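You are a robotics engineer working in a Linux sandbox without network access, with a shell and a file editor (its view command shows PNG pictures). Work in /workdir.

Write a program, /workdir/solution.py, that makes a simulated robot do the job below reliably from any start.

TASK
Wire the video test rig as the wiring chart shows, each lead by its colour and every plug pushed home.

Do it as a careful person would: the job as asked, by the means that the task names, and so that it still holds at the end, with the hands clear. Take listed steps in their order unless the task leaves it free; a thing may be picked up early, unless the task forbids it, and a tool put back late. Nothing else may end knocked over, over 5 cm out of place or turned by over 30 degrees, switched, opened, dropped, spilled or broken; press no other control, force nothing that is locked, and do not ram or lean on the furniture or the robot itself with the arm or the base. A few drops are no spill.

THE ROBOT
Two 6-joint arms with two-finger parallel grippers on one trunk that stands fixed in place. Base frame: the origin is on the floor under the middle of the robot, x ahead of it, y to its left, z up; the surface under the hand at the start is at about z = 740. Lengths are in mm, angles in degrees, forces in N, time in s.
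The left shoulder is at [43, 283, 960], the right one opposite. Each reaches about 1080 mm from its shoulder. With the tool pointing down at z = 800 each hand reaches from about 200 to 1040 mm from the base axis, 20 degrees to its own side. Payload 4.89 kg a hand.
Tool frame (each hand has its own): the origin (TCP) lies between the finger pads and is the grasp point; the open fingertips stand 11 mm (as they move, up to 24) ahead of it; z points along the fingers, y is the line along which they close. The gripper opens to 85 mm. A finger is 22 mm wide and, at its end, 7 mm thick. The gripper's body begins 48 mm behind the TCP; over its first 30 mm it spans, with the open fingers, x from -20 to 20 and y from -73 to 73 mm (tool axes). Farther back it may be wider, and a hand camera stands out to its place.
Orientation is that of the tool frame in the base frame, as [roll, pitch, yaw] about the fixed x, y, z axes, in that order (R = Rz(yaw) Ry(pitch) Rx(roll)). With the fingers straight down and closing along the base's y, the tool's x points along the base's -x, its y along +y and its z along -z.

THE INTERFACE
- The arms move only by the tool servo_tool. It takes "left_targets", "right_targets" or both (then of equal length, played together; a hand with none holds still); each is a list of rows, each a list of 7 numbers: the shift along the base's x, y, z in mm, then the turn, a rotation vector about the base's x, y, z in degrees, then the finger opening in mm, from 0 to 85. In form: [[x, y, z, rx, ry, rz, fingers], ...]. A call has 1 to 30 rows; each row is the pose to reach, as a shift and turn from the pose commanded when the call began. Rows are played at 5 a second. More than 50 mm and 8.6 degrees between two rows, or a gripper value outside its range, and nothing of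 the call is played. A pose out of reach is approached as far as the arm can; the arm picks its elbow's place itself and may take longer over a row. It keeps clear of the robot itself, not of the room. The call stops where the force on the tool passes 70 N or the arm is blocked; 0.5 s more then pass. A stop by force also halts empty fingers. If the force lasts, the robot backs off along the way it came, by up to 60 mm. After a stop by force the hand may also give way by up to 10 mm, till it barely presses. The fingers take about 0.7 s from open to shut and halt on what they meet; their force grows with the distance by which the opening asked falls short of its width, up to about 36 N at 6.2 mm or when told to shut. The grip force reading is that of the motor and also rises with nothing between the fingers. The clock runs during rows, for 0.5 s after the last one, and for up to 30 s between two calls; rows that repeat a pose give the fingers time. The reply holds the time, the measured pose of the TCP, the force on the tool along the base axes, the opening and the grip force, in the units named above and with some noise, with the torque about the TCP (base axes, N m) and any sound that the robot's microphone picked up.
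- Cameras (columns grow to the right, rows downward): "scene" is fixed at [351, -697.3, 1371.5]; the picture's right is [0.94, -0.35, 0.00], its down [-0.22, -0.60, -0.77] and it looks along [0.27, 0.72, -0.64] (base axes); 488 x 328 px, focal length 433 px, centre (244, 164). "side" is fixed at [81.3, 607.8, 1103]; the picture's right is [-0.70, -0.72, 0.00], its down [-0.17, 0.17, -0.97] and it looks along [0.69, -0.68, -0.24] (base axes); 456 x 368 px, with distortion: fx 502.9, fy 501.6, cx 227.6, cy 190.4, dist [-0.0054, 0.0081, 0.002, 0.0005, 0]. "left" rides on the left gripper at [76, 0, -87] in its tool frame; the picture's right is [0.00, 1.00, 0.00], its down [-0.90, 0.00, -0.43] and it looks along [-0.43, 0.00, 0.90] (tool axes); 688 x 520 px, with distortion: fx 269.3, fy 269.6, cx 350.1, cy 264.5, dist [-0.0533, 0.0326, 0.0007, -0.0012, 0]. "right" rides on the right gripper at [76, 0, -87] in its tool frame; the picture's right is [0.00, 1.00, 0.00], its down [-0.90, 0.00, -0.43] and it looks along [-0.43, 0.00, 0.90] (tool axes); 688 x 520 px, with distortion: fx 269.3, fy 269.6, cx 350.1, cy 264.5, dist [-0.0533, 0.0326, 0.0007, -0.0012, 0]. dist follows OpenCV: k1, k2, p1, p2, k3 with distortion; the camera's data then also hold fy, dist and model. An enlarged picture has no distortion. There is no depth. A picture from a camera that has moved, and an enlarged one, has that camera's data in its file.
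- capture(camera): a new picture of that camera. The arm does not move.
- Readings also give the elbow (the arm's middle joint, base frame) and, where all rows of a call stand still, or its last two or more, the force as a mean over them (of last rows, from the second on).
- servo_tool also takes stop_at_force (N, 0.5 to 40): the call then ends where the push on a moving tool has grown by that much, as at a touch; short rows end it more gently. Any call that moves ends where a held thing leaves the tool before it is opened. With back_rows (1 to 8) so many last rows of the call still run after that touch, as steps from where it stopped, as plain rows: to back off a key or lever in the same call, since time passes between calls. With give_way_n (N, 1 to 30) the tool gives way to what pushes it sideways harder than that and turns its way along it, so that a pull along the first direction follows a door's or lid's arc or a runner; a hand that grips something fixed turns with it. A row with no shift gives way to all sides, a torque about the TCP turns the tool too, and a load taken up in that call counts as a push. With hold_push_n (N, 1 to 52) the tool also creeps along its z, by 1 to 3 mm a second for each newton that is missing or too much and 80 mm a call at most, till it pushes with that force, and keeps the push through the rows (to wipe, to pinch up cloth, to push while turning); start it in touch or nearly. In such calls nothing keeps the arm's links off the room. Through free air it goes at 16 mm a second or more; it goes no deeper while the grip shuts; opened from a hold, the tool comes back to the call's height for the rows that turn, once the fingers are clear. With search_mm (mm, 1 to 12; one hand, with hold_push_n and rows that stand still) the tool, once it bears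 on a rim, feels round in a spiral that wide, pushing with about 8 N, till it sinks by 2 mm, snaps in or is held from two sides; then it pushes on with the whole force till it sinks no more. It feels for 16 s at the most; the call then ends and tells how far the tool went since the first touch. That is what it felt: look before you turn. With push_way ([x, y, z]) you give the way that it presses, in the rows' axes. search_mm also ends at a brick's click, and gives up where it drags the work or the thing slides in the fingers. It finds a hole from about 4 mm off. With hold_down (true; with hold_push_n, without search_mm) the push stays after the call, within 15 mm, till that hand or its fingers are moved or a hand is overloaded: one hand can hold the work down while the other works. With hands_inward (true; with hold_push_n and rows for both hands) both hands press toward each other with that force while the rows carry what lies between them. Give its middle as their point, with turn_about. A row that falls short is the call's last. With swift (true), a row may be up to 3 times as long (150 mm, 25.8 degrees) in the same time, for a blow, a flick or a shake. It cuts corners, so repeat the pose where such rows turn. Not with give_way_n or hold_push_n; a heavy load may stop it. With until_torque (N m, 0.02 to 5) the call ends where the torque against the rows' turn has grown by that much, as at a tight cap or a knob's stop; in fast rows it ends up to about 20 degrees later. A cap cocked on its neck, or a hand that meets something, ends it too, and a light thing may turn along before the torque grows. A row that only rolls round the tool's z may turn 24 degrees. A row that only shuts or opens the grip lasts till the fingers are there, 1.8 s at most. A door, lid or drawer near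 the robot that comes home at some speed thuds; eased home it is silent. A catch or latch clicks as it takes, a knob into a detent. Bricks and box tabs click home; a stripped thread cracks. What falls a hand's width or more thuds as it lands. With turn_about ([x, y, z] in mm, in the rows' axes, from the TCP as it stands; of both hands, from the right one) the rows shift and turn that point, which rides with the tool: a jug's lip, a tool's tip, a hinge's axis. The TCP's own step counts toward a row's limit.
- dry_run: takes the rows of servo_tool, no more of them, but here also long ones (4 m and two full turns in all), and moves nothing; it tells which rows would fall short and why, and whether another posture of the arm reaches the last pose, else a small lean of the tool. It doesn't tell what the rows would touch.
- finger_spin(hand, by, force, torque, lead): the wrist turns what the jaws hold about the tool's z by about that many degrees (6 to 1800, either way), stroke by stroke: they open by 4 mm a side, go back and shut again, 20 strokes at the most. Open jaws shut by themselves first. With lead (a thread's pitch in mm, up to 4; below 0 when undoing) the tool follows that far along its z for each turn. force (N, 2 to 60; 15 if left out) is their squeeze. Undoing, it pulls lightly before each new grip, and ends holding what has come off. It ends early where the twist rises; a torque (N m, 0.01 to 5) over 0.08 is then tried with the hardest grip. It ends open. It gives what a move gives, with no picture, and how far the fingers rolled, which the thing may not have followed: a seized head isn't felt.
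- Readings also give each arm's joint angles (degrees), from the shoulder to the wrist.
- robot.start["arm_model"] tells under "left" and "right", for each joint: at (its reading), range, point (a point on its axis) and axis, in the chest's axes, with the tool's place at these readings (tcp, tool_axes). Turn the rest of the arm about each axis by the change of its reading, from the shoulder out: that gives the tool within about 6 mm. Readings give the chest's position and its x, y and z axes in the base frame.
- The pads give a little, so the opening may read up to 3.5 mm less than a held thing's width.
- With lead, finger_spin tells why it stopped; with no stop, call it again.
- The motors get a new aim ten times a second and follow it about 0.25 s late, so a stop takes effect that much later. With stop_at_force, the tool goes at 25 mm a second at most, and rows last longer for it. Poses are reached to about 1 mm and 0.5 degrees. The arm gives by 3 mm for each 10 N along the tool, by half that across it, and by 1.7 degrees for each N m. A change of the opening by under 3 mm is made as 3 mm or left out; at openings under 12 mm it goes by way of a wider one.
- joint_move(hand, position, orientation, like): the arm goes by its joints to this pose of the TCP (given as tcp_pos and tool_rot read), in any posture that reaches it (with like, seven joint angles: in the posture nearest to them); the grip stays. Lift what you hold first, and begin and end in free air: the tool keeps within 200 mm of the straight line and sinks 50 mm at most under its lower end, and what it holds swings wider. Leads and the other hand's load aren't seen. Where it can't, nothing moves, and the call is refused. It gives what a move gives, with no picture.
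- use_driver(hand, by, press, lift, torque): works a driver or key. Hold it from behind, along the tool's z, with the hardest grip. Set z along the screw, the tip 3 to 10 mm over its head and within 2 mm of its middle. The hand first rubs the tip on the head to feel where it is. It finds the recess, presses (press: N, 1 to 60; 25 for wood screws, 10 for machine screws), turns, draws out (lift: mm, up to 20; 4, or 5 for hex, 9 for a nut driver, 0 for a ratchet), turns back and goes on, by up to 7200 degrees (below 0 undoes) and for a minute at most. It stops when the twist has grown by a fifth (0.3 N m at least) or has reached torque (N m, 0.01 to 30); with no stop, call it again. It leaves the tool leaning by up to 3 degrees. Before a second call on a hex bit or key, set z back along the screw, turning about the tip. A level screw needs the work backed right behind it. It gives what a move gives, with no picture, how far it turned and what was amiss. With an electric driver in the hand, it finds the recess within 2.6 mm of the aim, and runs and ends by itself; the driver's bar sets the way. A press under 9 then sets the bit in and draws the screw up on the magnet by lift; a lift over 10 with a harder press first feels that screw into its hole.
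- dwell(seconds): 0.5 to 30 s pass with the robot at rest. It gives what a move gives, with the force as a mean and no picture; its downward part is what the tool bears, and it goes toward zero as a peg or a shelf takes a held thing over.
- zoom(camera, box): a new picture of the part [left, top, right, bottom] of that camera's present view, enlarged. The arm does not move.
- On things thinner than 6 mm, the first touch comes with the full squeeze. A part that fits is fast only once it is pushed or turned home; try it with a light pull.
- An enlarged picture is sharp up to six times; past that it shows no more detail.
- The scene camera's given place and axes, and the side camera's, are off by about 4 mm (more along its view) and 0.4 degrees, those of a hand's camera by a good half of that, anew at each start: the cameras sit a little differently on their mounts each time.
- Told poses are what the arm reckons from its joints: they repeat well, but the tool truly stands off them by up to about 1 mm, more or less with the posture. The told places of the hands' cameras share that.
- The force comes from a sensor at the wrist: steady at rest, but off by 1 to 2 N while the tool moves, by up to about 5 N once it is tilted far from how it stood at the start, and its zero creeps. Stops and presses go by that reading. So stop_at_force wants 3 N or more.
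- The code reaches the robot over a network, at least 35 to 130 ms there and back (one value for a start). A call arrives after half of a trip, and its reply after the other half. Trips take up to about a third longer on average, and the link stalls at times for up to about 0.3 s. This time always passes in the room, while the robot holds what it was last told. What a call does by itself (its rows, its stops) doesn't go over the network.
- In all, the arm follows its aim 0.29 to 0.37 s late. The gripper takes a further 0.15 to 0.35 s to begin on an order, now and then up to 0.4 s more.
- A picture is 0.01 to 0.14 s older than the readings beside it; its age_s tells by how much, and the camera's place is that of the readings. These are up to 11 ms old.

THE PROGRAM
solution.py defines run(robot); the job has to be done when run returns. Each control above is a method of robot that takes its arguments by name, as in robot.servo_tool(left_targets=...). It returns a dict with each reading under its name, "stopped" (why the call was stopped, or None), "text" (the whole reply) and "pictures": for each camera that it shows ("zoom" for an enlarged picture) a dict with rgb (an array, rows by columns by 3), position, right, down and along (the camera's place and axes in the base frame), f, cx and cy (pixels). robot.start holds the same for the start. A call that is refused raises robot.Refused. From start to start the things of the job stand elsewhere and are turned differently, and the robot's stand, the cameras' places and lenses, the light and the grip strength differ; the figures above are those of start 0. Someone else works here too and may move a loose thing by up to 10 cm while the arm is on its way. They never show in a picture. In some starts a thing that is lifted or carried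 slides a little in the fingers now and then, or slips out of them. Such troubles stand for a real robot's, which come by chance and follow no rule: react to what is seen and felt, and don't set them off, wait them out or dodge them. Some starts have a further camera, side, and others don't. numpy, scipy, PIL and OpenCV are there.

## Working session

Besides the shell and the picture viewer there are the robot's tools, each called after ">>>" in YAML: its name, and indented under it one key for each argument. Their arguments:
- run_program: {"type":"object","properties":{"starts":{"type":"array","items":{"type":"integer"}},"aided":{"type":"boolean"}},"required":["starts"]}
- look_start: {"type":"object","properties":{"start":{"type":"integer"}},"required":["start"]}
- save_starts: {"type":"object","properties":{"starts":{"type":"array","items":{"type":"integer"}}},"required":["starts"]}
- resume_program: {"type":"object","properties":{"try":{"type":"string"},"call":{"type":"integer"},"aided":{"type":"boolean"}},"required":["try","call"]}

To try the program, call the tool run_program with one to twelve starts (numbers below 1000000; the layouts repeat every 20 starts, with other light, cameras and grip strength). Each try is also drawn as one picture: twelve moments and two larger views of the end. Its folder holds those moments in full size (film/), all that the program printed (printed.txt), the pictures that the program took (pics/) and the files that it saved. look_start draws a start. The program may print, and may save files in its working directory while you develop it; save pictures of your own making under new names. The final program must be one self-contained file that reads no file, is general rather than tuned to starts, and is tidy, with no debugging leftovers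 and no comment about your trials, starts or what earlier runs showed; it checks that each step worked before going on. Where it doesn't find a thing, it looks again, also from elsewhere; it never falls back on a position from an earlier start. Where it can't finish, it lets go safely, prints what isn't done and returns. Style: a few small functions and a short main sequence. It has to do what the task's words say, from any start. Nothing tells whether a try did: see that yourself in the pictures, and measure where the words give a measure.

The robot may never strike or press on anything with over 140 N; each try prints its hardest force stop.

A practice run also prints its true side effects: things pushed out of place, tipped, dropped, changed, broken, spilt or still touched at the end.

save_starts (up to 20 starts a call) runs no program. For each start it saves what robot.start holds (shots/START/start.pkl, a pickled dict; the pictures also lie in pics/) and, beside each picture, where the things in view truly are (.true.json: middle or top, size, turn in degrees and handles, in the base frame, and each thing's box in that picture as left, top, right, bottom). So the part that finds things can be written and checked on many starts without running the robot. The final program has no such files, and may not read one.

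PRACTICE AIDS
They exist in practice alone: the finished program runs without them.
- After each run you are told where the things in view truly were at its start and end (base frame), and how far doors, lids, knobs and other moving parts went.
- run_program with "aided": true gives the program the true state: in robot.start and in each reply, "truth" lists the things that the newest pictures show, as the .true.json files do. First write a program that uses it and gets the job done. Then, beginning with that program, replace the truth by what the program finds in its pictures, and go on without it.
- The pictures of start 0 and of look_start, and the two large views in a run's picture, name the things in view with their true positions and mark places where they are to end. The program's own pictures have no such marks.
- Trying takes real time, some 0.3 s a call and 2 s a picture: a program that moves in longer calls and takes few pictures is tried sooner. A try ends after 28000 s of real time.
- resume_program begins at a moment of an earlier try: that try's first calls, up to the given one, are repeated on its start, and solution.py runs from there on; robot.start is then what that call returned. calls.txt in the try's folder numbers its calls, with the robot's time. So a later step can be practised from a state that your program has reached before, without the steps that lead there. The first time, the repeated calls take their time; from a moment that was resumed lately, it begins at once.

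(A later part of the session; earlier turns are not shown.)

View /workdir/v/a.png

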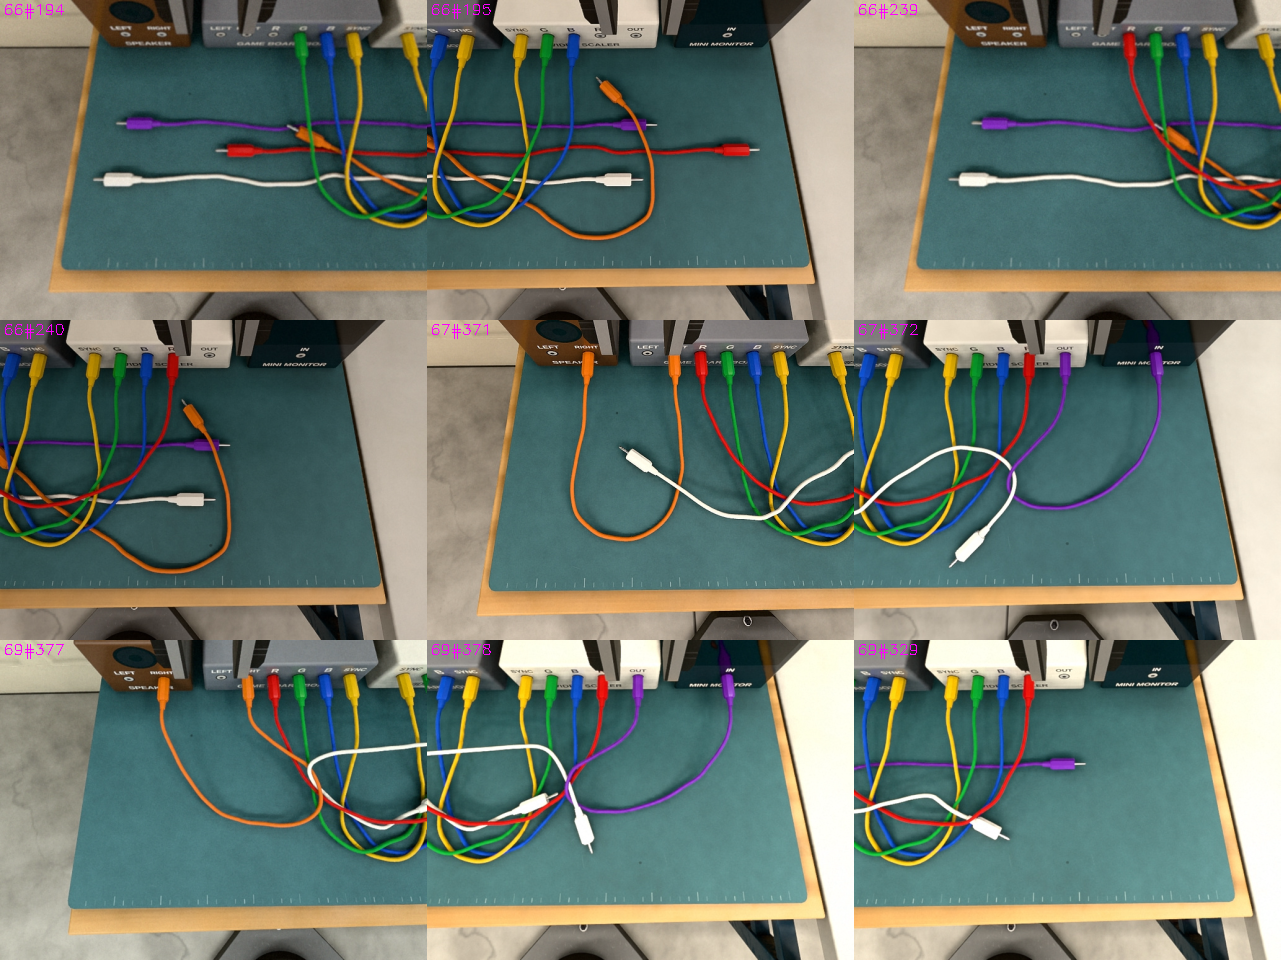

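```bash
cd /workdir && wc -l p*.py hook.py && cat p1.py p2.py
```

```text
  176 p1.py
   97 p2.py
  119 p3.py
  147 p4.py
  276 p4_old.py
  318 p5.py
  301 p5_old.py
  126 hook.py
 1560 total
from dataclasses import dataclass
from itertools import combinations, product

import cv2
import numpy as np
from numpy.linalg import inv, norm
from scipy.spatial.transform import Rotation

HANDS = {"left": 1, "right": -1}      # and the sign of y on their side
UP = np.array([0.0, 0.0, 1.0])
FINGERS_DOWN = np.diag([-1.0, 1.0, -1.0, 1.0])

# A plug's frame has its origin on the body's front face and x along the pin (mm).
PIN, BODY, RADIUS = 13.5, 30.0, 6.5
GRIP_AT = 17.0          # the fingers' middle, behind the front face
HOLE, RING = 2.1, 5.6    # radii of a socket's hole and of its bright ring
SOCKET_HEIGHT = 42.3    # above the mat
OPEN = 22.0             # finger opening that straddles one plug
TIP = 24.1              # fingertips ahead of the TCP at that opening
PITCH = 14              # the fingers point this much forward as they take a plug
STANDOFF = 18           # between pin and socket while both are measured
HOME = 3                # a plug that stands out by less is home
APART = 210             # the least distance between the hands
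TABLE = 745             # the table's height, roughly
HUES = {"red": (1, 12), "orange": (24, 11), "yellow": (46, 11),      # middle and half range (degrees)
        "green": (132, 22), "blue": (221, 18), "purple": (274, 26)}
COLOURS = [*HUES, "white"]


# ---------------------------------------------------------------- geometry

def frame(point=(0, 0, 0), yaw=0.0, lean=0.0, pitch=0.0):
    """Pose at a point, turned about z (yaw), then its own x (lean), then nose up (pitch)."""
    pose = np.eye(4)
    pose[:3, :3] = Rotation.from_euler("ZXY", [yaw, lean, -pitch], degrees=True).as_matrix()
    pose[:3, 3] = point
    return pose


def apply(pose, points):
    return np.asarray(points, float) @ pose[:3, :3].T + pose[:3, 3]


def grid(xs, ys):
    """Points of the xy plane: a row for each x, a column for each y."""
    return np.stack(np.meshgrid(xs, ys, [0.0], indexing="ij"), -1)[:, :, 0]


def distance(pose, other):
    return norm(pose[:3, 3] - other[:3, 3])


def across(rig, pose):
    """How far to the left a pose lies in the rig's frame."""
    return (inv(rig) @ pose)[1, 3]


def yaw_of(pose):
    return np.degrees(np.arctan2(pose[1, 0], pose[0, 0]))


def coordinates(tool, middle):
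    """Position, yaw, lean and pitch of a tool pose, the yaw within half a turn of a middle."""
    yaw, lean, pitch = Rotation.from_matrix((tool @ FINGERS_DOWN)[:3, :3]).as_euler("ZXY", degrees=True)
    return np.array([*tool[:3, 3], middle + (yaw - middle + 180) % 360 - 180, lean, -pitch])


def circle(x, radius, count=8):
    """Corners of a regular polygon round the x axis, with a flat side up."""
    angles = (np.arange(count) + 0.5) * 2 * np.pi / count
    reach = radius / np.cos(np.pi / count)
    return np.stack([np.full(count, x), reach * np.cos(angles), reach * np.sin(angles)], 1)


PLUG_BODY = np.vstack([circle(0, 5.5), circle(-1, RADIUS), circle(3 - BODY, RADIUS), circle(-BODY, 5.2)])
PLUG_TAIL = np.vstack([circle(-BODY, 3.9, 16), circle(-BODY - 10, 2.8, 16)])
PLUG_PIN = np.vstack([circle(0, 1.65, 16), circle(PIN - 1.7, 1.65, 16), circle(PIN, 0.9, 16)])


# ---------------------------------------------------------------- pictures

class View:
    """A picture and the place of its camera."""

    def __init__(self, picture, position):
        self.rgb = np.ascontiguousarray(picture["rgb"])
        self.position = position
        self.axes = np.array([picture["right"], picture["down"], picture["along"]])
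        self.focal, self.centre = picture["f"], np.array([picture["cx"], picture["cy"]])

    def project(self, points):
        local = (points - self.position) @ self.axes.T
        return self.centre + self.focal * local[..., :2] / np.maximum(local[..., 2:], 1.0)

    def flatten(self, pose, xs, ys):
        """The picture as laid onto the xy plane of a pose: a row for each x, a column for each y."""
        return sample(self.rgb, self.project(apply(pose, grid(xs, ys))))


def sample(image, pixels):
    return cv2.remap(image, pixels.astype(np.float32), None, cv2.INTER_LINEAR, borderMode=cv2.BORDER_REPLICATE)


def brightness(rgb):
    return np.log(rgb.mean(2, dtype=np.float32) + 12)


def ramp(values, zero, one):
    return np.clip((values - zero) / (one - zero), 0, 1)


def likeness(rgb, colour):
    """0 to 1 for each pixel: how much it looks like a lead of that colour."""
    hue, saturation, value = cv2.split(cv2.cvtColor(rgb.astype(np.float32) / 255, cv2.COLOR_RGB2HSV))
    if colour == "white":
        return ramp(saturation, 0.36, 0.2) * ramp(value, 0.42, 0.75)
    if colour == "mat":
        return ramp(abs(hue - 178), 30, 24) * ramp(saturation, 0.15, 0.25) * ramp(value, 0.1, 0.2)
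    middle, reach = HUES[colour]
    off = np.abs((hue - middle + 180) % 360 - 180)
    return ramp(off, reach + 3, reach - 3) * ramp(saturation, 0.25, 0.48) * ramp(value, 0.12, 0.27)


def outline(view, pose, solids):
    """Points on the joint outline of convex solids, and the outward normals there in the picture."""
    pixels = [view.project(apply(pose, solid)).astype(np.float32) for solid in solids]
    hulls = [cv2.convexHull(p, returnPoints=False)[:, 0] for p in pixels]
    points, normals = [], []
    for solid, flat, hull in zip(solids, pixels, hulls):
        others = [p[h] for p, h in zip(pixels, hulls) if p is not flat]
        for a, b in zip(hull, np.roll(hull, -1)):
            side = flat[b] - flat[a]
            count = int(np.ceil(norm(side) / 8))
            for t in (np.arange(count) + 0.5) / count:
                if all(cv2.pointPolygonTest(o, (flat[a] + t * side).tolist(), False) < 0 for o in others):
                    points.append(solid[a] + t * (solid[b] - solid[a]))
                    normals.append(np.array([side[1], -side[0]]) / norm(side))
    return np.array(points), np.array(normals)


def fit(sights, pose, spread, blur=1.6):
    """Shifts and turns a model till the images are brightest inside its edges against outside them.

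    A sight is a view, an image made from it, and the model's edges there.
    spread is the doubt along and about the model's own axes (mm, degrees).
    Returns the best pose and the mean contrast across the edges.
    """
    spread = np.array(spread, float) + 1e-6
    mean, cover = np.zeros(6), np.diag(spread ** 2)
    rng = np.random.default_rng(0)
    pixels_per_mm = sights[0][0].focal / norm(pose[:3, 3] - sights[0][0].position)
    for width in np.geomspace(blur * pixels_per_mm, 1.6, 14):
        tries = rng.multivariate_normal(mean, cover, 900)
        turns = Rotation.from_rotvec(tries[:, 3:], degrees=True).as_matrix()
        contrast = 0
        for view, image, (points, normals) in sights:
            pixels = view.project(apply(pose, points @ turns.transpose(0, 2, 1) + tries[:, None, :3]))
            soft = cv2.GaussianBlur(image, (0, 0), width / 1.5)
            step = sample(soft, pixels - width * normals) - sample(soft, pixels + width * normals)
            step = np.clip(step, -0.6, 0.6) if image.ndim == 2 else np.sqrt(norm(step, axis=2))
            contrast = contrast + step.mean(1) / len(sights)
        best = np.argsort(0.001 * ((tries / spread) ** 2).sum(1) - contrast)[:45]
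        mean, cover = tries[best].mean(0), 2.0 * np.cov(tries[best].T)
    change = np.eye(4)
    change[:3, :3], change[:3, 3] = Rotation.from_rotvec(mean[3:], degrees=True).as_matrix(), mean[:3]
    return pose @ change, contrast[best].mean()


def pad_offset(view, tool, gap):
    """How far the pads' light side faces appear off their true place in the tool frame."""
    faces = [np.array([[11, side * (gap / 2 + y), z] for y in (1.5, 6.5) for z in (-13.5, 24.0)])
             for side in (-1, 1)]
    points, normals = outline(view, tool, faces)
    clear = points[:, 2] < 11          # nearer the tips, the background borders on the faces
    seen, contrast = fit([(view, brightness(view.rgb), (points[clear], normals[clear]))], tool, (3, 3, 3, 0, 0, 0))
    return (inv(tool) @ seen)[:3, 3], contrast


# ---------------------------------------------------------------- the robot

class Arms:
    """Both hands: moves to absolute poses, and pictures from their calibrated cameras."""

    def __init__(self, robot):
        self.robot, self.reply, self.snaps = robot, robot.start, 0
        self.gap = dict.fromkeys(HANDS, OPEN)
        self.lens, self.mount, self.base = {}, {}, {}
        for hand in HANDS:
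            picture, into_tool = robot.start["pictures"][hand], inv(self.pose(hand))
            self.mount[hand] = apply(into_tool, picture["position"])
            axes = np.array([picture["right"], picture["down"], picture["along"]]) @ into_tool[:3, :3].T
            self.lens[hand] = axes, picture["f"], np.array([picture["cx"], picture["cy"]]), picture["rgb"].shape
            self.base[hand] = np.array(robot.start["arm_model"][hand]["point"][0])

    def pose(self, hand):
        pose = frame(self.reply[hand + "_tcp_pos"])
        pose[:3, :3] = Rotation.from_euler("xyz", self.reply[hand + "_tool_rot"], degrees=True).as_matrix()
        return pose

    def ends(self, hand, goal):
        """Position and angles of the tool now and at a goal, the yaws such that the wrist can turn between them."""
        shoulder, *_, wrist = HANDS[hand] * np.array(self.reply[hand + "_joint angles"])
        now, then = (complex(*(pose[:3, 3] - self.base[hand])[:2]) for pose in (self.pose(hand), goal))
        swing = np.angle(then / now, deg=True)
        return coordinates(self.pose(hand), wrist - shoulder), coordinates(goal, swing - shoulder)

    def paths(self, goals, step, turn=8):
        """For each hand, equally many poses from where it is to its goal."""
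        ends = {hand: self.ends(hand, goal) for hand, goal in goals.items()}
        count = int(max(max(norm((b - a)[:3]) / step, np.abs(b - a)[3:].sum() / turn)
                        for a, b in ends.values())) + 1
        return {h: [frame(c[:3], *c[3:]) @ FINGERS_DOWN for c in np.linspace(a, b, count + 1)]
                for h, (a, b) in ends.items()}

    def rows(self, hand, path):
        """The later poses of a path as rows from its first."""
        turns = [Rotation.from_matrix(p[:3, :3] @ path[0][:3, :3].T).as_rotvec(degrees=True) for p in path]
        return [np.r_[p[:3, 3] - path[0][:3, 3], turn, self.gap[hand]].tolist() for p, turn in zip(path, turns)][1:]

    def servo(self, **arguments):
        """Plays rows, counts the snaps that were heard, and tells whether the call was stopped."""
        self.reply = self.robot.servo_tool(**arguments)
        self.snaps += "snap" in self.reply["text"]
        return bool(self.reply["stopped"])

    def move(self, goals, step=40, **options):
        """Moves the hands together, step mm a row at most. Tells whether that went without a stop."""
        paths = self.paths(goals, step)
        for first in range(0, len(next(iter(paths.values()))) - 1, 20):
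            rows = {h + "_targets": self.rows(h, path[first:first + 21]) for h, path in paths.items()}
            if self.servo(**{name: r + r[-1:] for name, r in rows.items()}, **options):
                return False
        return True

    def shift(self, hand, by, step=10, **options):
        """A straight move from the commanded pose. Tells whether it was stopped."""
        count = min(int(norm(by) / step) + 1, 29)
        rows = [np.r_[np.multiply(by, k / count), 0, 0, 0, self.gap[hand]].tolist() for k in range(1, count + 1)]
        return self.servo(**{hand + "_targets": rows + rows[-1:]}, **options)

    def grip(self, hand, gap):
        self.gap[hand] = gap
        self.servo(**{hand + "_targets": [[0, 0, 0, 0, 0, 0, gap]] * 3})

    def holds(self, hand):
        return self.gap[hand] == 0 and abs(self.reply[hand + "_finger_gap"] - 2 * RADIUS) < 2

    def reaches(self, hand, goal):
        path = self.paths({hand: goal}, 400, 60)[hand]
        return "short" not in self.robot.dry_run(**{hand + "_targets": self.rows(hand, path)})["text"]

    def look(self, hand, point, width):
        """An enlarged picture round a point, width pixels of the full picture wide."""
        tool = self.pose(hand)
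        axes, focal, centre, shape = self.lens[hand]
        local = axes @ (apply(inv(tool), point) - self.mount[hand])
        half = np.array([width, width * shape[0] / shape[1]]) / 2
        middle = np.clip(centre + focal * local[:2] / local[2], half, np.array(shape[1::-1]) - half)
        box = np.r_[middle - half, middle + half].round().astype(int).tolist()
        picture = self.robot.zoom(camera=hand, box=box)["pictures"]["zoom"]
        return View(picture, apply(tool, self.mount[hand]))

    def calibrate(self, hand):
        """Corrects the camera's place on the hand from where it sees the finger pads."""
        tool = self.pose(hand)
        view = self.look(hand, apply(tool, (11, 0, 4)), 130)
        for _ in range(2):
            offset, contrast = pad_offset(view, tool, self.reply[hand + "_finger_gap"])
            if contrast < 0.2:
                return False
            self.mount[hand] = self.mount[hand] - offset
            view.position = apply(tool, self.mount[hand])
        return True
```

```bash
cd /workdir && cat p3.py p4.py
```

```text
# ---------------------------------------------------------------- finding things

def distinct(finds, apart):
    """Of (score, pose) pairs, the best ones that lie apart from each other."""
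    kept = []
    for score, pose in sorted(finds, key=lambda find: -find[0]):
        if all(distance(pose, other) > apart for _, other in kept):
            kept.append((score, pose))
    return kept


def mat_area(view):
    """1 for the pixels within the mat's outline, else 0."""
    bare = cv2.morphologyEx((likeness(view.rgb, "mat") > 0.5).astype(np.uint8), cv2.MORPH_OPEN, np.ones((5, 5)))
    patches = cv2.findContours(bare, cv2.RETR_EXTERNAL, cv2.CHAIN_APPROX_SIMPLE)[0]
    patches = [p for p in patches if cv2.contourArea(p) > 0.01 * bare.size]
    return cv2.fillConvexPoly(bare * 0, cv2.convexHull(np.vstack(patches)), 1) if patches else bare


# Round a plug's middle, seen from above: its two flanks, its tail, and the free room beside and before it.
ZONES = np.array([grid(np.linspace(*xs, 7), ys).reshape(-1, 3) for xs, ys in (
    ((-13, 13), (3.2, 5.2)), ((-13, 13), (-3.2, -5.2)), ((-26, -17), (-2, 2)),
    ((-13, 13), (10, 13)), ((-13, 13), (-10, -13)), ((18, 25), (-3.5, 3.5)))])


def find_plugs(view, mat, colour, xs, ys):
    """Scores and middles of the plugs of a colour that lie within xs and ys of the mat's frame."""
    image = likeness(view.rgb, colour) * mat_area(view)
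    spots = apply(mat, grid(np.arange(*xs, 1.5), np.arange(*ys, 1.5)) + UP * RADIUS)
    spots = spots[sample(cv2.blur(image, (5, 5)), view.project(spots)) > 0.6][:30000]
    finds = []
    for yaw in range(0, 360, 10) if len(spots) else ():
        pixels = view.project(spots[:, None] + apply(frame(yaw=yaw), ZONES.reshape(-1, 3)))
        left, right, tail, *room = sample(image, pixels).reshape(len(spots), len(ZONES), -1).mean(2).T
        scores = np.minimum(left, right) * (0.7 + 0.3 * tail) - 0.5 * np.max(room, 0)
        finds += [(score, frame(spot, yaw)) for score, spot in zip(scores[scores > 0.5], spots[scores > 0.5])]
    return distinct(finds, 28)


def fit_plug(views, colour, pose, spread):
    """The pose of a plug refined by its outline, and how clearly that shows."""
    sights = [(view, likeness(view.rgb, colour), outline(view, pose, [PLUG_BODY, PLUG_TAIL])) for view in views]
    return fit(sights, pose, spread)


def fit_loose(views, colour, middle):
    """The same for a plug that may rest on other leads, from its middle as the first view has it on the mat."""
    ray = views[0].position - middle[:3, 3]
    guesses = [frame(height * ray / ray[2]) @ middle @ frame((BODY / 2, 0, 0)) for height in (0, 12, 24, 36)]
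    pose, _ = max((fit_plug(views, colour, guess, (2, 2, 4, 0, 10, 6)) for guess in guesses), key=lambda f: f[1])
    return fit_plug(views, colour, pose, (1, 1, 2, 0, 4, 2))


def fit_held(view, colour, pose):
    """The same for a plug between the pads, which may have slid or tipped: by its colour, then by its edges."""
    def refine(image, start, groups, spread, blur):
        points, normals = (np.vstack(parts) for parts in zip(*(outline(view, start, solids) for solids in groups)))
        free = (abs(points[:, 1]) < RADIUS - 0.1) | (points[:, 0] < 4 - BODY)     # the pads mirror the rest
        return fit([(view, image, (points[free], normals[free]))], start, spread, blur)

    def by_colour(slide, tip):
        start = pose @ frame((slide - GRIP_AT, 0, 0), pitch=tip) @ frame((GRIP_AT, 0, 0))
        return refine(likeness(view.rgb, colour), start, [[PLUG_BODY, PLUG_TAIL]], (4, 0.2, 0.5, 0, 3, 0), 1.6)

    best, contrast = by_colour(0, 0)
    if contrast < 0.22:
        best, contrast = max((by_colour(*guess) for guess in product((0, 8), range(-24, 25, 8))), key=lambda f: f[1])
    groups = [PLUG_BODY, PLUG_TAIL, PLUG_PIN], [PLUG_BODY[PLUG_BODY[:, 2] > RADIUS - 0.1]], [PLUG_BODY[-8:]]
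    return refine(view.rgb / np.float32(255), best, groups, (1.5, 0.2, 1.0, 0, 2, 0.5), 0.6)[0], contrast


def find_sockets(view, rig, depths, ys):
    """Scores and poses of the empty sockets that face the robot, within depths and ys of the rig's frame."""
    zs, ys = np.arange(-7, 7.1, 0.5), np.arange(*ys, 0.5)
    radius = np.hypot(*np.meshgrid(zs, zs))
    pattern = cv2.GaussianBlur(((radius > HOLE) & (radius < RING)).astype(np.float32), (0, 0), 1)
    finds = []
    for depth in np.arange(*depths, 0.75):
        strip = brightness(view.flatten(rig @ frame((depth, 0, SOCKET_HEIGHT), pitch=90), zs, ys))
        scores = cv2.matchTemplate(strip, pattern, cv2.TM_CCOEFF_NORMED, mask=(radius < RING + 1).astype(np.float32))[0]
        finds += [(score, rig @ frame((depth, y + 7, SOCKET_HEIGHT))) for score, y in zip(scores, ys) if 0.62 < score < 1]
    return distinct(finds, 28)


def fit_socket(view, pose, spread):
    """The pose of a socket refined by its ring and hole, and how clearly they show."""
    (ring, outward), (hole, inward) = (outline(view, pose, [circle(0, r, 16)]) for r in (RING, HOLE))
    edges = np.vstack([ring, hole]), np.vstack([outward, -inward])
    return fit([(view, brightness(view.rgb), edges)], pose, spread)


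def chart_dots(view):
    """Columns and hues of the chart's row of coloured dots, from left to right, or None."""
    balanced = (cv2.blur(view.rgb, (3, 3)) / np.median(view.rgb, (0, 1))).astype(np.float32)
    chroma, hue = np.ptp(balanced, axis=2), (cv2.cvtColor(balanced, cv2.COLOR_RGB2HSV)[..., 0] + 30) % 360
    for least, size in product((0.2, 0.14), (9, 7, 11)):
        disc = cv2.getStructuringElement(cv2.MORPH_ELLIPSE, (size, size))
        strong = (chroma > np.maximum(least, cv2.dilate(chroma, disc) / 2)).astype(np.uint8)
        boxes, middles = cv2.connectedComponentsWithStats(cv2.morphologyEx(strong, cv2.MORPH_OPEN, disc))[2:]
        dots = middles[boxes[:, 2:4].max(1) < 2.4 * size].round().astype(int)
        dots = max((dots[abs(dots[:, 1] - v) < size] for _, v in dots), key=len, default=[])
        if len(dots) == 2 * len(HUES):
            us, vs = dots[np.argsort(-dots[:, 0])].T
            if np.diff(np.sort(hue[vs, us]))[::2].max() < 12:
                return us, hue[vs, us]
    return None


def read_chart(columns, hues, ys):
    """The colour that the chart gives to each socket, whose places ys run from left to right, or None."""
    colours = [COLOURS[rank // 2] for rank in np.argsort(np.argsort(hues))]
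    # White dots hardly show on the paper: they are the two that the drawing, made to scale, leaves over.
    misfit, white = min((np.polyfit(columns, np.delete(ys, pair), 1, full=True)[1][0], pair)
                        for pair in combinations(range(len(ys)), 2))
    for place in white:
        colours.insert(place, "white")
    return colours if misfit < len(columns) * 6 ** 2 else None


# ---------------------------------------------------------------- the survey
# The rig's frame lies on the mat below the row of sockets, with x into the boxes and y to the left.

class Failure(Exception):
    """A step that the job can't do without has not worked."""


@dataclass
class Socket:
    pose: np.ndarray
    colour: str
    filled: bool = False


def look_both(arms, rig, place, pitch, aim):
    """Pictures from both hands, held at a place left of the rig's middle and at its mirror image."""
    arms.move({hand: rig @ frame(np.multiply(place, (1, side, 1)), pitch=pitch) @ FINGERS_DOWN
               for hand, side in HANDS.items()})
    return [arms.look(hand, apply(rig, np.multiply(aim, (1, side, 1))), 410) for hand, side in HANDS.items()]


def feel_mat(arms, rig, view):
    """The mat's height, by a light touch on its barest place."""
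    xs, ys = np.arange(-200, -40), np.arange(0, 320)
    bare = np.pad(likeness(view.flatten(rig, xs, ys), "mat") > 0.5, 1).astype(np.uint8)
    i, j = np.unravel_index(cv2.distanceTransform(bare, cv2.DIST_L2, 5).argmax(), bare.shape)
    arms.move({"left": rig @ frame((xs[i - 1], ys[j - 1], TIP + 45)) @ FINGERS_DOWN})
    if not any(arms.shift("left", -40 * UP, 2, stop_at_force=4) for _ in range(3)):
        raise Failure("the mat was not felt")
    height = arms.pose("left")[2, 3] - TIP
    arms.shift("left", 100 * UP, 40)
    return height


def find_mat(arms):
    """A first frame for the rig: on the mat, at the middle of the hindmost lead."""
    table = frame((0, 0, TABLE))
    for x, y in (640, 200), (540, 300), (740, 160):
        views = look_both(arms, table, (x, y, 460), 5, (x + 40, y - 30, 0))
        if not all([arms.calibrate(hand) for hand in HANDS]):
            continue
        leads = [distinct([find for view in views for find in find_plugs(view, table, colour, (300, 1100), (-650, 650))
                           if find[0] > 0.85], 50) for colour in COLOURS]
        ends = np.array([[pose[:3, 3] for _, pose in lead] for lead in leads if len(lead) == 2])
        if len(ends) >= 4:
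            along = ends[:, 0] - ends[:, 1]
            rig = frame(yaw=np.degrees(np.median(np.arctan(-along[:, 0] / along[:, 1]))))
            middles = apply(inv(rig), ends.mean(1))
            rig = rig @ frame((middles[:, 0].max(), middles[:, 1].mean(), TABLE))
            rig[2, 3] = feel_mat(arms, rig, views[0])
            return rig
    raise Failure("the leads were not found")


def scan_sockets(arms, rig):
    """Poses of the empty sockets seen so far, the clearest first, from one pair of places after another."""
    finds = []
    for place in (-100, 170, 190), (-130, 230, 220), (-150, 120, 200):
        for view in look_both(arms, rig, place, 25, (10, place[1], SOCKET_HEIGHT)):
            finds += find_sockets(view, rig, (-60, 120), (-420, 420))
        yield [pose for _, pose in distinct(finds, 28)]


def find_row(arms, mat):
    """The rig's frame and the poses of all sockets, from left to right."""
    for poses in scan_sockets(arms, mat):
        points = np.array([pose[:3, 3] for pose in poses[:2 * len(COLOURS)]])
        if len(points) == 2 * len(COLOURS):
            x, y, _ = apply(inv(mat), points).T
            slope, depth = np.polyfit(y, x, 1)
            middle = (y.max() + y.min()) / 2
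            rig = mat @ frame((depth + slope * middle, middle, 0), -np.degrees(np.arctan(slope)))
            return rig, [frame(point, yaw_of(rig)) for point in points[np.argsort(-y)]]
    raise Failure("not all sockets were found")


def find_again(arms, rig, socket):
    """Takes note of where an empty socket is now, in case its box has shifted."""
    for poses in scan_sockets(arms, rig):
        for pose in poses:
            if abs(across(socket.pose, pose)) < 15 and distance(socket.pose, pose) < 40:
                socket.pose = pose
                return


def survey(arms):
    """The rig's frame, and its sockets with the colours that the chart gives them."""
    rig, poses = find_row(arms, find_mat(arms))
    for x, z in (-150, 330), (-200, 380), (-130, 280):
        arms.move({"left": rig @ frame((x, 30, z), pitch=62) @ FINGERS_DOWN,
                   "right": rig @ frame((-150, -280, 250)) @ FINGERS_DOWN})
        dots = chart_dots(arms.look("left", apply(rig, (200, 30, 260)), 330))
        colours = dots and read_chart(*dots, [across(rig, pose) for pose in poses])
        if colours:
            return rig, [Socket(pose, colour) for pose, colour in zip(poses, colours)]
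    raise Failure("the chart could not be read")


def overviews(arms, rig):
    """Pictures of the mat and the sockets from both hands, from one pair of places after another."""
    for place in (-80, 190, 250), (-60, 260, 300), (-170, 120, 300):
        yield look_both(arms, rig, place, -5, (-140, place[1], 0))


def find_loose(arms, rig, colours, count):
    """For each of the colours, the middles of up to count loose plugs, from left to right."""
    finds = dict.fromkeys(colours, [])
    for views in overviews(arms, rig):
        for colour, view in product(colours, views):
            more = find_plugs(view, rig, colour, (-330, -14), (-420, 420))
            finds[colour] = distinct(finds[colour] + more, 28)[:count]
        if all(len(best) == count and best[-1][0] > 0.65 for best in finds.values()):
            break
    return {colour: sorted((pose for _, pose in best), key=lambda pose: -across(rig, pose))
            for colour, best in finds.items()}


def wiring_order(arms, rig, sockets):
    """The colours so ordered that no plugged lead loops round a loose plug; else the hindmost comes first."""
    loose = find_loose(arms, rig, COLOURS, 2)

    def cost(colour):
        left, right = (across(rig, socket.pose) for socket in sockets if socket.colour == colour)
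        ys = np.array([across(rig, plug) for other in loose if other != colour for plug in loose[other]])
        covered = np.maximum(np.minimum(left - ys, ys - right) + 30, 0).sum()
        return covered - 0.01 * sum((inv(rig) @ plug)[0, 3] for plug in loose[colour])

    while loose:
        colour = min(loose, key=cost)
        del loose[colour]
        yield colour


def inspect(arms, rig, sockets):
    """For each socket, how far its plug is seen to stand short of home; infinite where none is seen."""
    gaps = np.full(len(sockets), np.inf)
    for views in overviews(arms, rig):
        for (k, socket), view in product(enumerate(sockets), views):
            if abs(across(rig, socket.pose) - across(rig, frame(view.position))) < 200:
                plug, contrast = fit_plug([view], socket.colour, socket.pose @ frame((-3, 0, 0)), (4, 2, 0, 0, 0, 0))
                if contrast > 0.25 and distance(plug, socket.pose) < PIN:
                    gaps[k] = min(gaps[k], -(inv(socket.pose) @ plug)[0, 3])
        if gaps.max() < HOME:
            break
    return gaps
```

```bash
cd /workdir && cat p5.py
```

```text
# ---------------------------------------------------------------- picking up

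def clearance(tool, points):
    """About how far points stay from the open gripper and its camera."""
    x, y, z = apply(inv(tool), points).T
    height = TIP - z
    half_width = np.interp(height, (5, 7, 39, 48, 90, 100, 112), (18, 24.5, 24.5, 42, 65, 65, 42))
    half_depth = np.interp(height, (36, 40, 58, 62, 112, 120), (11, 16, 16, 20, 20, 38))
    gripper = np.max([abs(x) - half_depth, abs(y) - half_width, -height], 0)
    camera = np.max([abs(x - 48) - 48, abs(y) - 18, 100 - height], 0)
    return np.minimum(gripper, camera).min(initial=99)


def obstacles(view, rig, sockets, colour, plug):
    """Points on the boxes' fronts and the plugs in them, and points on other leads round a plug."""
    wall = grid(np.arange(0, 160, 5), across(rig, plug) + np.arange(-120, 121, 5))
    solid = [apply(rig @ frame(pitch=90), wall.reshape(-1, 3))]
    solid += [apply(s.pose, circle(x, RADIUS)) for s in sockets if s.filled for x in range(-45, 0, 5)]
    xs, ys = np.arange(-50, 20), np.arange(-35, 36)
    below = frame((*plug[:2, 3], rig[2, 3] + 4.5), yaw_of(plug))
    flat, spots, cords = view.flatten(below, xs, ys), grid(xs, ys), []
    for other in (socket for socket in sockets if socket.colour != colour):
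        seen = (cv2.blur(likeness(flat, other.colour), (3, 3)) > 0.7) & (abs(spots[..., 1]) > 3)
        cords += [apply(below, spots[seen] + height * UP) for height in ((0, 30) if other.filled else (0,))]
    return np.vstack(solid), np.vstack(cords)


def astride(rig, plug, along, lean, pitch):
    """The tool pose with the open fingers on both sides of a plug, down to its underside or the mat."""
    tips = plug @ frame((along - GRIP_AT, -lean / 8, 0), 0, lean, pitch)
    room = apply(tips, grid((-11, 11), (-18, 18)))[..., 2].min() - rig[2, 3]
    return tips @ frame(UP * (TIP - min(room / tips[2, 2], RADIUS))) @ FINGERS_DOWN


def plan_grasp(rig, plug, solid, cords):
    """Where the fingers land, where they slide to before they shut, and where the plug then lies.

    Next to the boxes the hand lands leaning, and draws the plug out to where it can stand upright.
    Where a cord crosses the plug it lands beside that, and sweeps it off on its way along the plug.
    """
    def landing_cost(along, lean, pitch):
        tool = astride(rig, plug, along, lean, pitch)
        return (0.03 * abs(along) + 0.2 * abs(lean) + 0.02 * abs(pitch - PITCH) + 0.005 * abs(lean * pitch)
                - min(clearance(tool, solid), 3) - 0.4 * min(clearance(tool, cords), 2))

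    def drawn(by):
        return frame(-by * rig[:3, 0]) @ plug

    def grasp_cost(by, lean, pitch):
        return (0.1 * by + 0.1 * abs(lean) + 0.1 * abs(pitch - PITCH)
                - min(clearance(astride(rig, drawn(by), 0, lean, pitch), solid), 4))

    landing = min(product(range(-30, 31, 5), range(-16, 17, 2), (PITCH, 25, 0, -15)), key=lambda o: landing_cost(*o))
    by, lean, pitch = min(product(range(0, 90, 3), (0, -3, 3), (PITCH, 10, 20)), key=lambda o: grasp_cost(*o))
    return astride(rig, plug, *landing), astride(rig, drawn(by), 0, lean, pitch), drawn(by)


def in_hand(pitch, x=0, z=TIP - 4):
    """A plug's pose in the frame of a tool that holds it at that pitch, at x and z of that frame."""
    return frame((x, 0, z)) @ FINGERS_DOWN @ frame(pitch=-pitch) @ frame((GRIP_AT, 0, 0))


def hover(middle):
    """The tool pose that has the camera straight above a plug's middle."""
    return middle @ frame((70, 0, 190)) @ FINGERS_DOWN


def locate(arms, rig, colour, hand, middle):
    """A view from above and the pose of the plug below the hand, measured from two places, or None."""
    views = [arms.look(hand, middle[:3, 3], 150)]
    near = find_plugs(views[0], frame((*middle[:2, 3], rig[2, 3])), colour, (-45, 45), (-45, 45))
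    if not near:
        return None
    middle = near[0][1]
    arms.shift(hand, -np.copysign(80, middle[:3, 1] @ rig[:3, 0]) * middle[:3, 1], 40)
    views.append(arms.look(hand, middle[:3, 3], 150))
    plug, contrast = fit_loose(views, colour, middle)
    if apply(plug, [(0, 0, 0), (-BODY, 0, 0)])[:, 2].max() < rig[2, 3] + RADIUS + 2.5:
        plug = frame((*plug[:2, 3], rig[2, 3] + RADIUS), yaw_of(plug))
    return (views[0], plug) if contrast > 0.3 else None


def set_down(arms, hand, goal):
    """Lowers the fingers to a pose, or till they touch. Tells whether they got within a cord's thickness of it."""
    arms.shift(hand, (goal - arms.pose(hand))[:3, 3] + 4 * goal[:3, 2], 2, stop_at_force=4)
    x, y, z = (inv(goal) @ arms.pose(hand))[:3, 3]
    return z > -7.5 and np.hypot(x, y) < 4


def close_on(arms, hand, landing, grasp):
    """Slides the fingers from where they landed to the grasp, and shuts them. Tells whether they hold a plug."""
    if distance(landing, grasp) > 2:
        arms.move({hand: frame((arms.pose(hand)[2, 3] - landing[2, 3] + 0.5) * UP) @ grasp}, 3)
        set_down(arms, hand, grasp)
    arms.grip(hand, 0)
    return arms.holds(hand)


def let_go(arms, hand):
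    arms.grip(hand, 19)
    arms.shift(hand, -110 * arms.pose(hand)[:3, 2], 25)
    arms.gap[hand] = OPEN


def pick(arms, rig, sockets, colour, hand, middle):
    """Takes the plug below the hand. Returns its pose in the tool's frame, or None."""
    view, plug = locate(arms, rig, colour, hand, middle) or (None, None)
    if plug is None or min(distance(plug, socket.pose) for socket in sockets) < PIN:
        return None
    landing, grasp, drawn = plan_grasp(rig, plug, *obstacles(view, rig, sockets, colour, plug))
    if all(arms.move({hand: landing @ frame(-height * UP)}) for height in (110, 45)) and set_down(arms, hand, landing):
        if abs((inv(plug) @ drawn)[0, 3]) > 10:      # open fingers can't draw it lengthwise: pull it out for a new try
            arms.shift(hand, 2 * UP)
            arms.grip(hand, 0)
            arms.shift(hand, 5 * UP - 70 * rig[:3, 0], 4, stop_at_force=7)
        elif close_on(arms, hand, landing, grasp):
            held = inv(arms.pose(hand)) @ drawn
            x, _, z = apply(held, (-GRIP_AT, 0, 0))
            return in_hand(np.degrees(np.arctan2(held[2, 0], -held[0, 0])), x, z)
    let_go(arms, hand)
    return None


def put_down(arms, tools):
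    """Lays what the hands hold on the mat, with the tools at about those poses."""
    for height in 85, 25:
        arms.move({hand: frame((height if arms.holds(hand) else 85) * UP) @ tools[hand] for hand in tools}, 25)
    for hand in tools:
        if arms.holds(hand):
            set_down(arms, hand, tools[hand])
        let_go(arms, hand)


def step_aside(arms, rig, hand, poses):
    """Takes an idle hand to where it leaves the other one free at all those poses."""
    side = HANDS[hand]
    y = side * max(250, APART + 80 + max(side * across(rig, pose) for pose in poses))
    arms.move({hand: rig @ frame((-130, y, 250)) @ FINGERS_DOWN})


def take(arms, rig, sockets, empty):
    """Takes a lead's loose ends, both if they lie far enough apart. Returns each hand's plug pose in it."""
    colour = empty[0].colour
    middles = find_loose(arms, rig, [colour], len(empty))[colour]
    if not middles:
        return {}
    hands = list(HANDS)
    if across(rig, middles[0]) - across(rig, middles[-1]) < APART:
        hands.sort(key=lambda hand: -HANDS[hand] * (middles[0] + empty[0].pose)[1, 3])
        step_aside(arms, rig, hands.pop(), middles[:1] + [socket.pose for socket in empty])
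    arms.move({hand: hover(middle) for hand, middle in zip(hands, middles)})
    picked = {hand: pick(arms, rig, sockets, colour, hand, middle) for hand, middle in zip(hands, middles)}
    held = {hand: plug for hand, plug in picked.items() if plug is not None}
    if 0 < len(held) < len(picked):      # lifting the one end draws the other away from what hems it in
        grasps = {hand: arms.pose(hand) for hand in held}
        arms.move({hand: frame(210 * UP) @ tool for hand, tool in grasps.items()}, stop_at_force=7)
        put_down(arms, grasps)
        return {}
    return held


# ---------------------------------------------------------------- plugging in

def before(socket, held, lean, gap, above=0):
    """The tool pose that has the held plug's tip a gap before a socket."""
    return socket.pose @ frame((-PIN - gap, 0, above), lean=lean) @ inv(held)


def choose_lean(arms, hand, held, socket):
    """The least roll about the plug's axis with which the arm reaches a socket."""
    leans = -HANDS[hand] * np.array([0, 8, 16, 24])
    return next((lean for lean in leans if arms.reaches(hand, before(socket, held, lean, -PIN - 10, 60))), 0)


def carry(arms, rig, held, places, free):
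    """Carries the held plugs over the other leads to places before the boxes. Puts them back if that fails.

    A lead that is free at both ends is first drawn out from under the ones that are plugged in.
    """
    grasps = {hand: arms.pose(hand) for hand in held}
    legs = [{hand: frame(60 * UP) @ tool for hand, tool in grasps.items()}]
    if free:
        legs += [{hand: frame(180 * UP - (195 + (inv(rig) @ tool)[0, 3]) * rig[:3, 0]) @ tool
                  for hand, tool in grasps.items()}]
    legs += [{hand: rig @ frame((x, places[hand], z)) @ inv(held[hand]) for hand in held}
             for x, z in ((-110, 190), (-PIN - STANDOFF, 120))]
    if all(arms.move(goals, 28, stop_at_force=7) and all(map(arms.holds, held)) for goals in legs):
        return True
    put_down(arms, grasps)
    return False


def line_up(arms, hand, held, socket, lean):
    """Measures the held plug and its socket in the same pictures. Returns the plug's pose in the hand, or None."""
    for _ in range(4):
        arms.move({hand: before(socket, held, lean, STANDOFF)}, 20)
        if not arms.holds(hand):
            break
        tool = arms.pose(hand)
        plug, plug_contrast = fit_held(arms.look(hand, apply(tool @ held, (-17, 0, 0)), 160), socket.colour, tool @ held)
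        ring, ring_contrast = fit_socket(arms.look(hand, socket.pose[:3, 3], 116), socket.pose, (2, 3, 1.5, 0, 0, 0))
        if plug_contrast > 0.22:
            held = inv(tool) @ plug
        if ring_contrast > 0.25:
            socket.pose = ring
            if plug_contrast > 0.22 and abs(across(ring, plug)) < 1.5:
                return held
    return None


def depth(arms, hand, held, socket):
    """How far the held plug's pin has come into a socket."""
    return (inv(socket.pose) @ arms.pose(hand) @ held)[0, 3] + PIN


def enter(arms, hand, held, socket, lean):
    """Puts the held plug's pin into the socket, feeling for the hole if need be. Tells whether it is in."""
    forward = socket.pose[:3, 0]
    for gap in 10, 6, 3:
        arms.move({hand: before(socket, held, lean, gap)}, 5)
    arms.shift(hand, (PIN + 7) * forward, 1, stop_at_force=8)
    if -4 < depth(arms, hand, held, socket) < 6:
        arms.shift(hand, 0 * forward, hold_push_n=10, search_mm=4, push_way=forward.tolist())
    if depth(arms, hand, held, socket) > 3:
        return True
    arms.shift(hand, -10 * forward)
    return False


def rock(arms, hand, socket, turn):
    """Tips the held plug about the socket's mouth, while pushing it."""
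    rows = [[0, 0, 0, *(angle * socket.pose[:3, 1]).tolist(), 0] for angle in np.linspace(0, turn, 13)[1:]]
    arms.servo(**{hand + "_targets": rows}, hold_push_n=20, push_way=socket.pose[:3, 0].tolist(),
               turn_about=(socket.pose - arms.pose(hand))[:3, 3].tolist())


def press_home(arms, hand, held, socket, lean):
    """Pushes the held plug on till it snaps in. One that jams is rocked, and then gripped anew."""
    snaps = arms.snaps
    for force in 22, 26, 30:
        arms.shift(hand, 20 * socket.pose[:3, 0], 1, stop_at_force=force)
        for turn in 5, -10, 15, -20:
            if arms.snaps == snaps and depth(arms, hand, held, socket) < PIN - 1:
                rock(arms, hand, socket, turn)
        if arms.snaps > snaps:
            return
        reached, held = depth(arms, hand, held, socket), in_hand(PITCH)
        arms.grip(hand, 19)
        arms.move({hand: before(socket, held, lean, -min(reached, 9))}, 5)
        arms.grip(hand, 0)
        if not arms.holds(hand):
            return


def insert(arms, hand, held, socket):
    """Plugs the held plug in and lets it go, or lays it on the mat. Tells whether it snapped in."""
    snaps, lean = arms.snaps, choose_lean(arms, hand, held, socket)
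    arms.move({hand: before(socket, held, lean, STANDOFF, 80)}, 30)
    for _ in range(3):
        seen = line_up(arms, hand, held, socket, lean)
        if seen is not None and enter(arms, hand, seen, socket, lean):
            if arms.snaps == snaps:
                press_home(arms, hand, seen, socket, lean)
            let_go(arms, hand)
            return arms.snaps > snaps
    put_down(arms, {hand: before(socket, held, 0, 90, RADIUS - SOCKET_HEIGHT)})
    return False


def plug_in(arms, rig, held, empty):
    """Brings the held plugs to their sockets and plugs them in, the outer one while the other one waits."""
    goals = {"left": empty[0], "right": empty[-1]}
    places = {hand: across(rig, goals[hand].pose) for hand in held}
    first, *waiting = sorted(held, key=lambda hand: -HANDS[hand] * places[hand])
    for hand in waiting:
        places[hand] = places[first] + HANDS[hand] * max(APART, places["left"] - places["right"])
    if carry(arms, rig, held, places, len(empty) == 2):
        goals[first].filled = insert(arms, first, held[first], goals[first])
        for hand in waiting:
            step_aside(arms, rig, first, [goals[hand].pose])
            goals[hand].filled = insert(arms, hand, held[hand], goals[hand])


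def wire(arms, rig, sockets, colour):
    """Plugs both ends of a lead in, taking up anew whatever is still loose."""
    for attempt in range(8):
        empty = [socket for socket in sockets if socket.colour == colour and not socket.filled]
        if not empty:
            return
        for socket in empty if attempt else ():
            find_again(arms, rig, socket)
        held = take(arms, rig, sockets, empty)
        if held:
            plug_in(arms, rig, held, empty)


def give_up(arms):
    """Lowers what the hands hold till it touches, lets it go, and raises them."""
    for hand in HANDS:
        if arms.holds(hand):
            arms.shift(hand, (TABLE - arms.pose(hand)[2, 3]) * UP, 4, stop_at_force=4)
        let_go(arms, hand)


def run(robot):
    arms = Arms(robot)
    try:
        rig, sockets = survey(arms)
        for colour in wiring_order(arms, rig, sockets):
            wire(arms, rig, sockets, colour)
        for socket, gap in zip(sockets, inspect(arms, rig, sockets)):
            if gap > HOME or not socket.filled:
                print(f"Not done: one {socket.colour} plug is not home in its socket.")
    except (Failure, robot.Refused) as trouble:
        print(f"Not done: the wiring, since {trouble}.")
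        give_up(arms)
```

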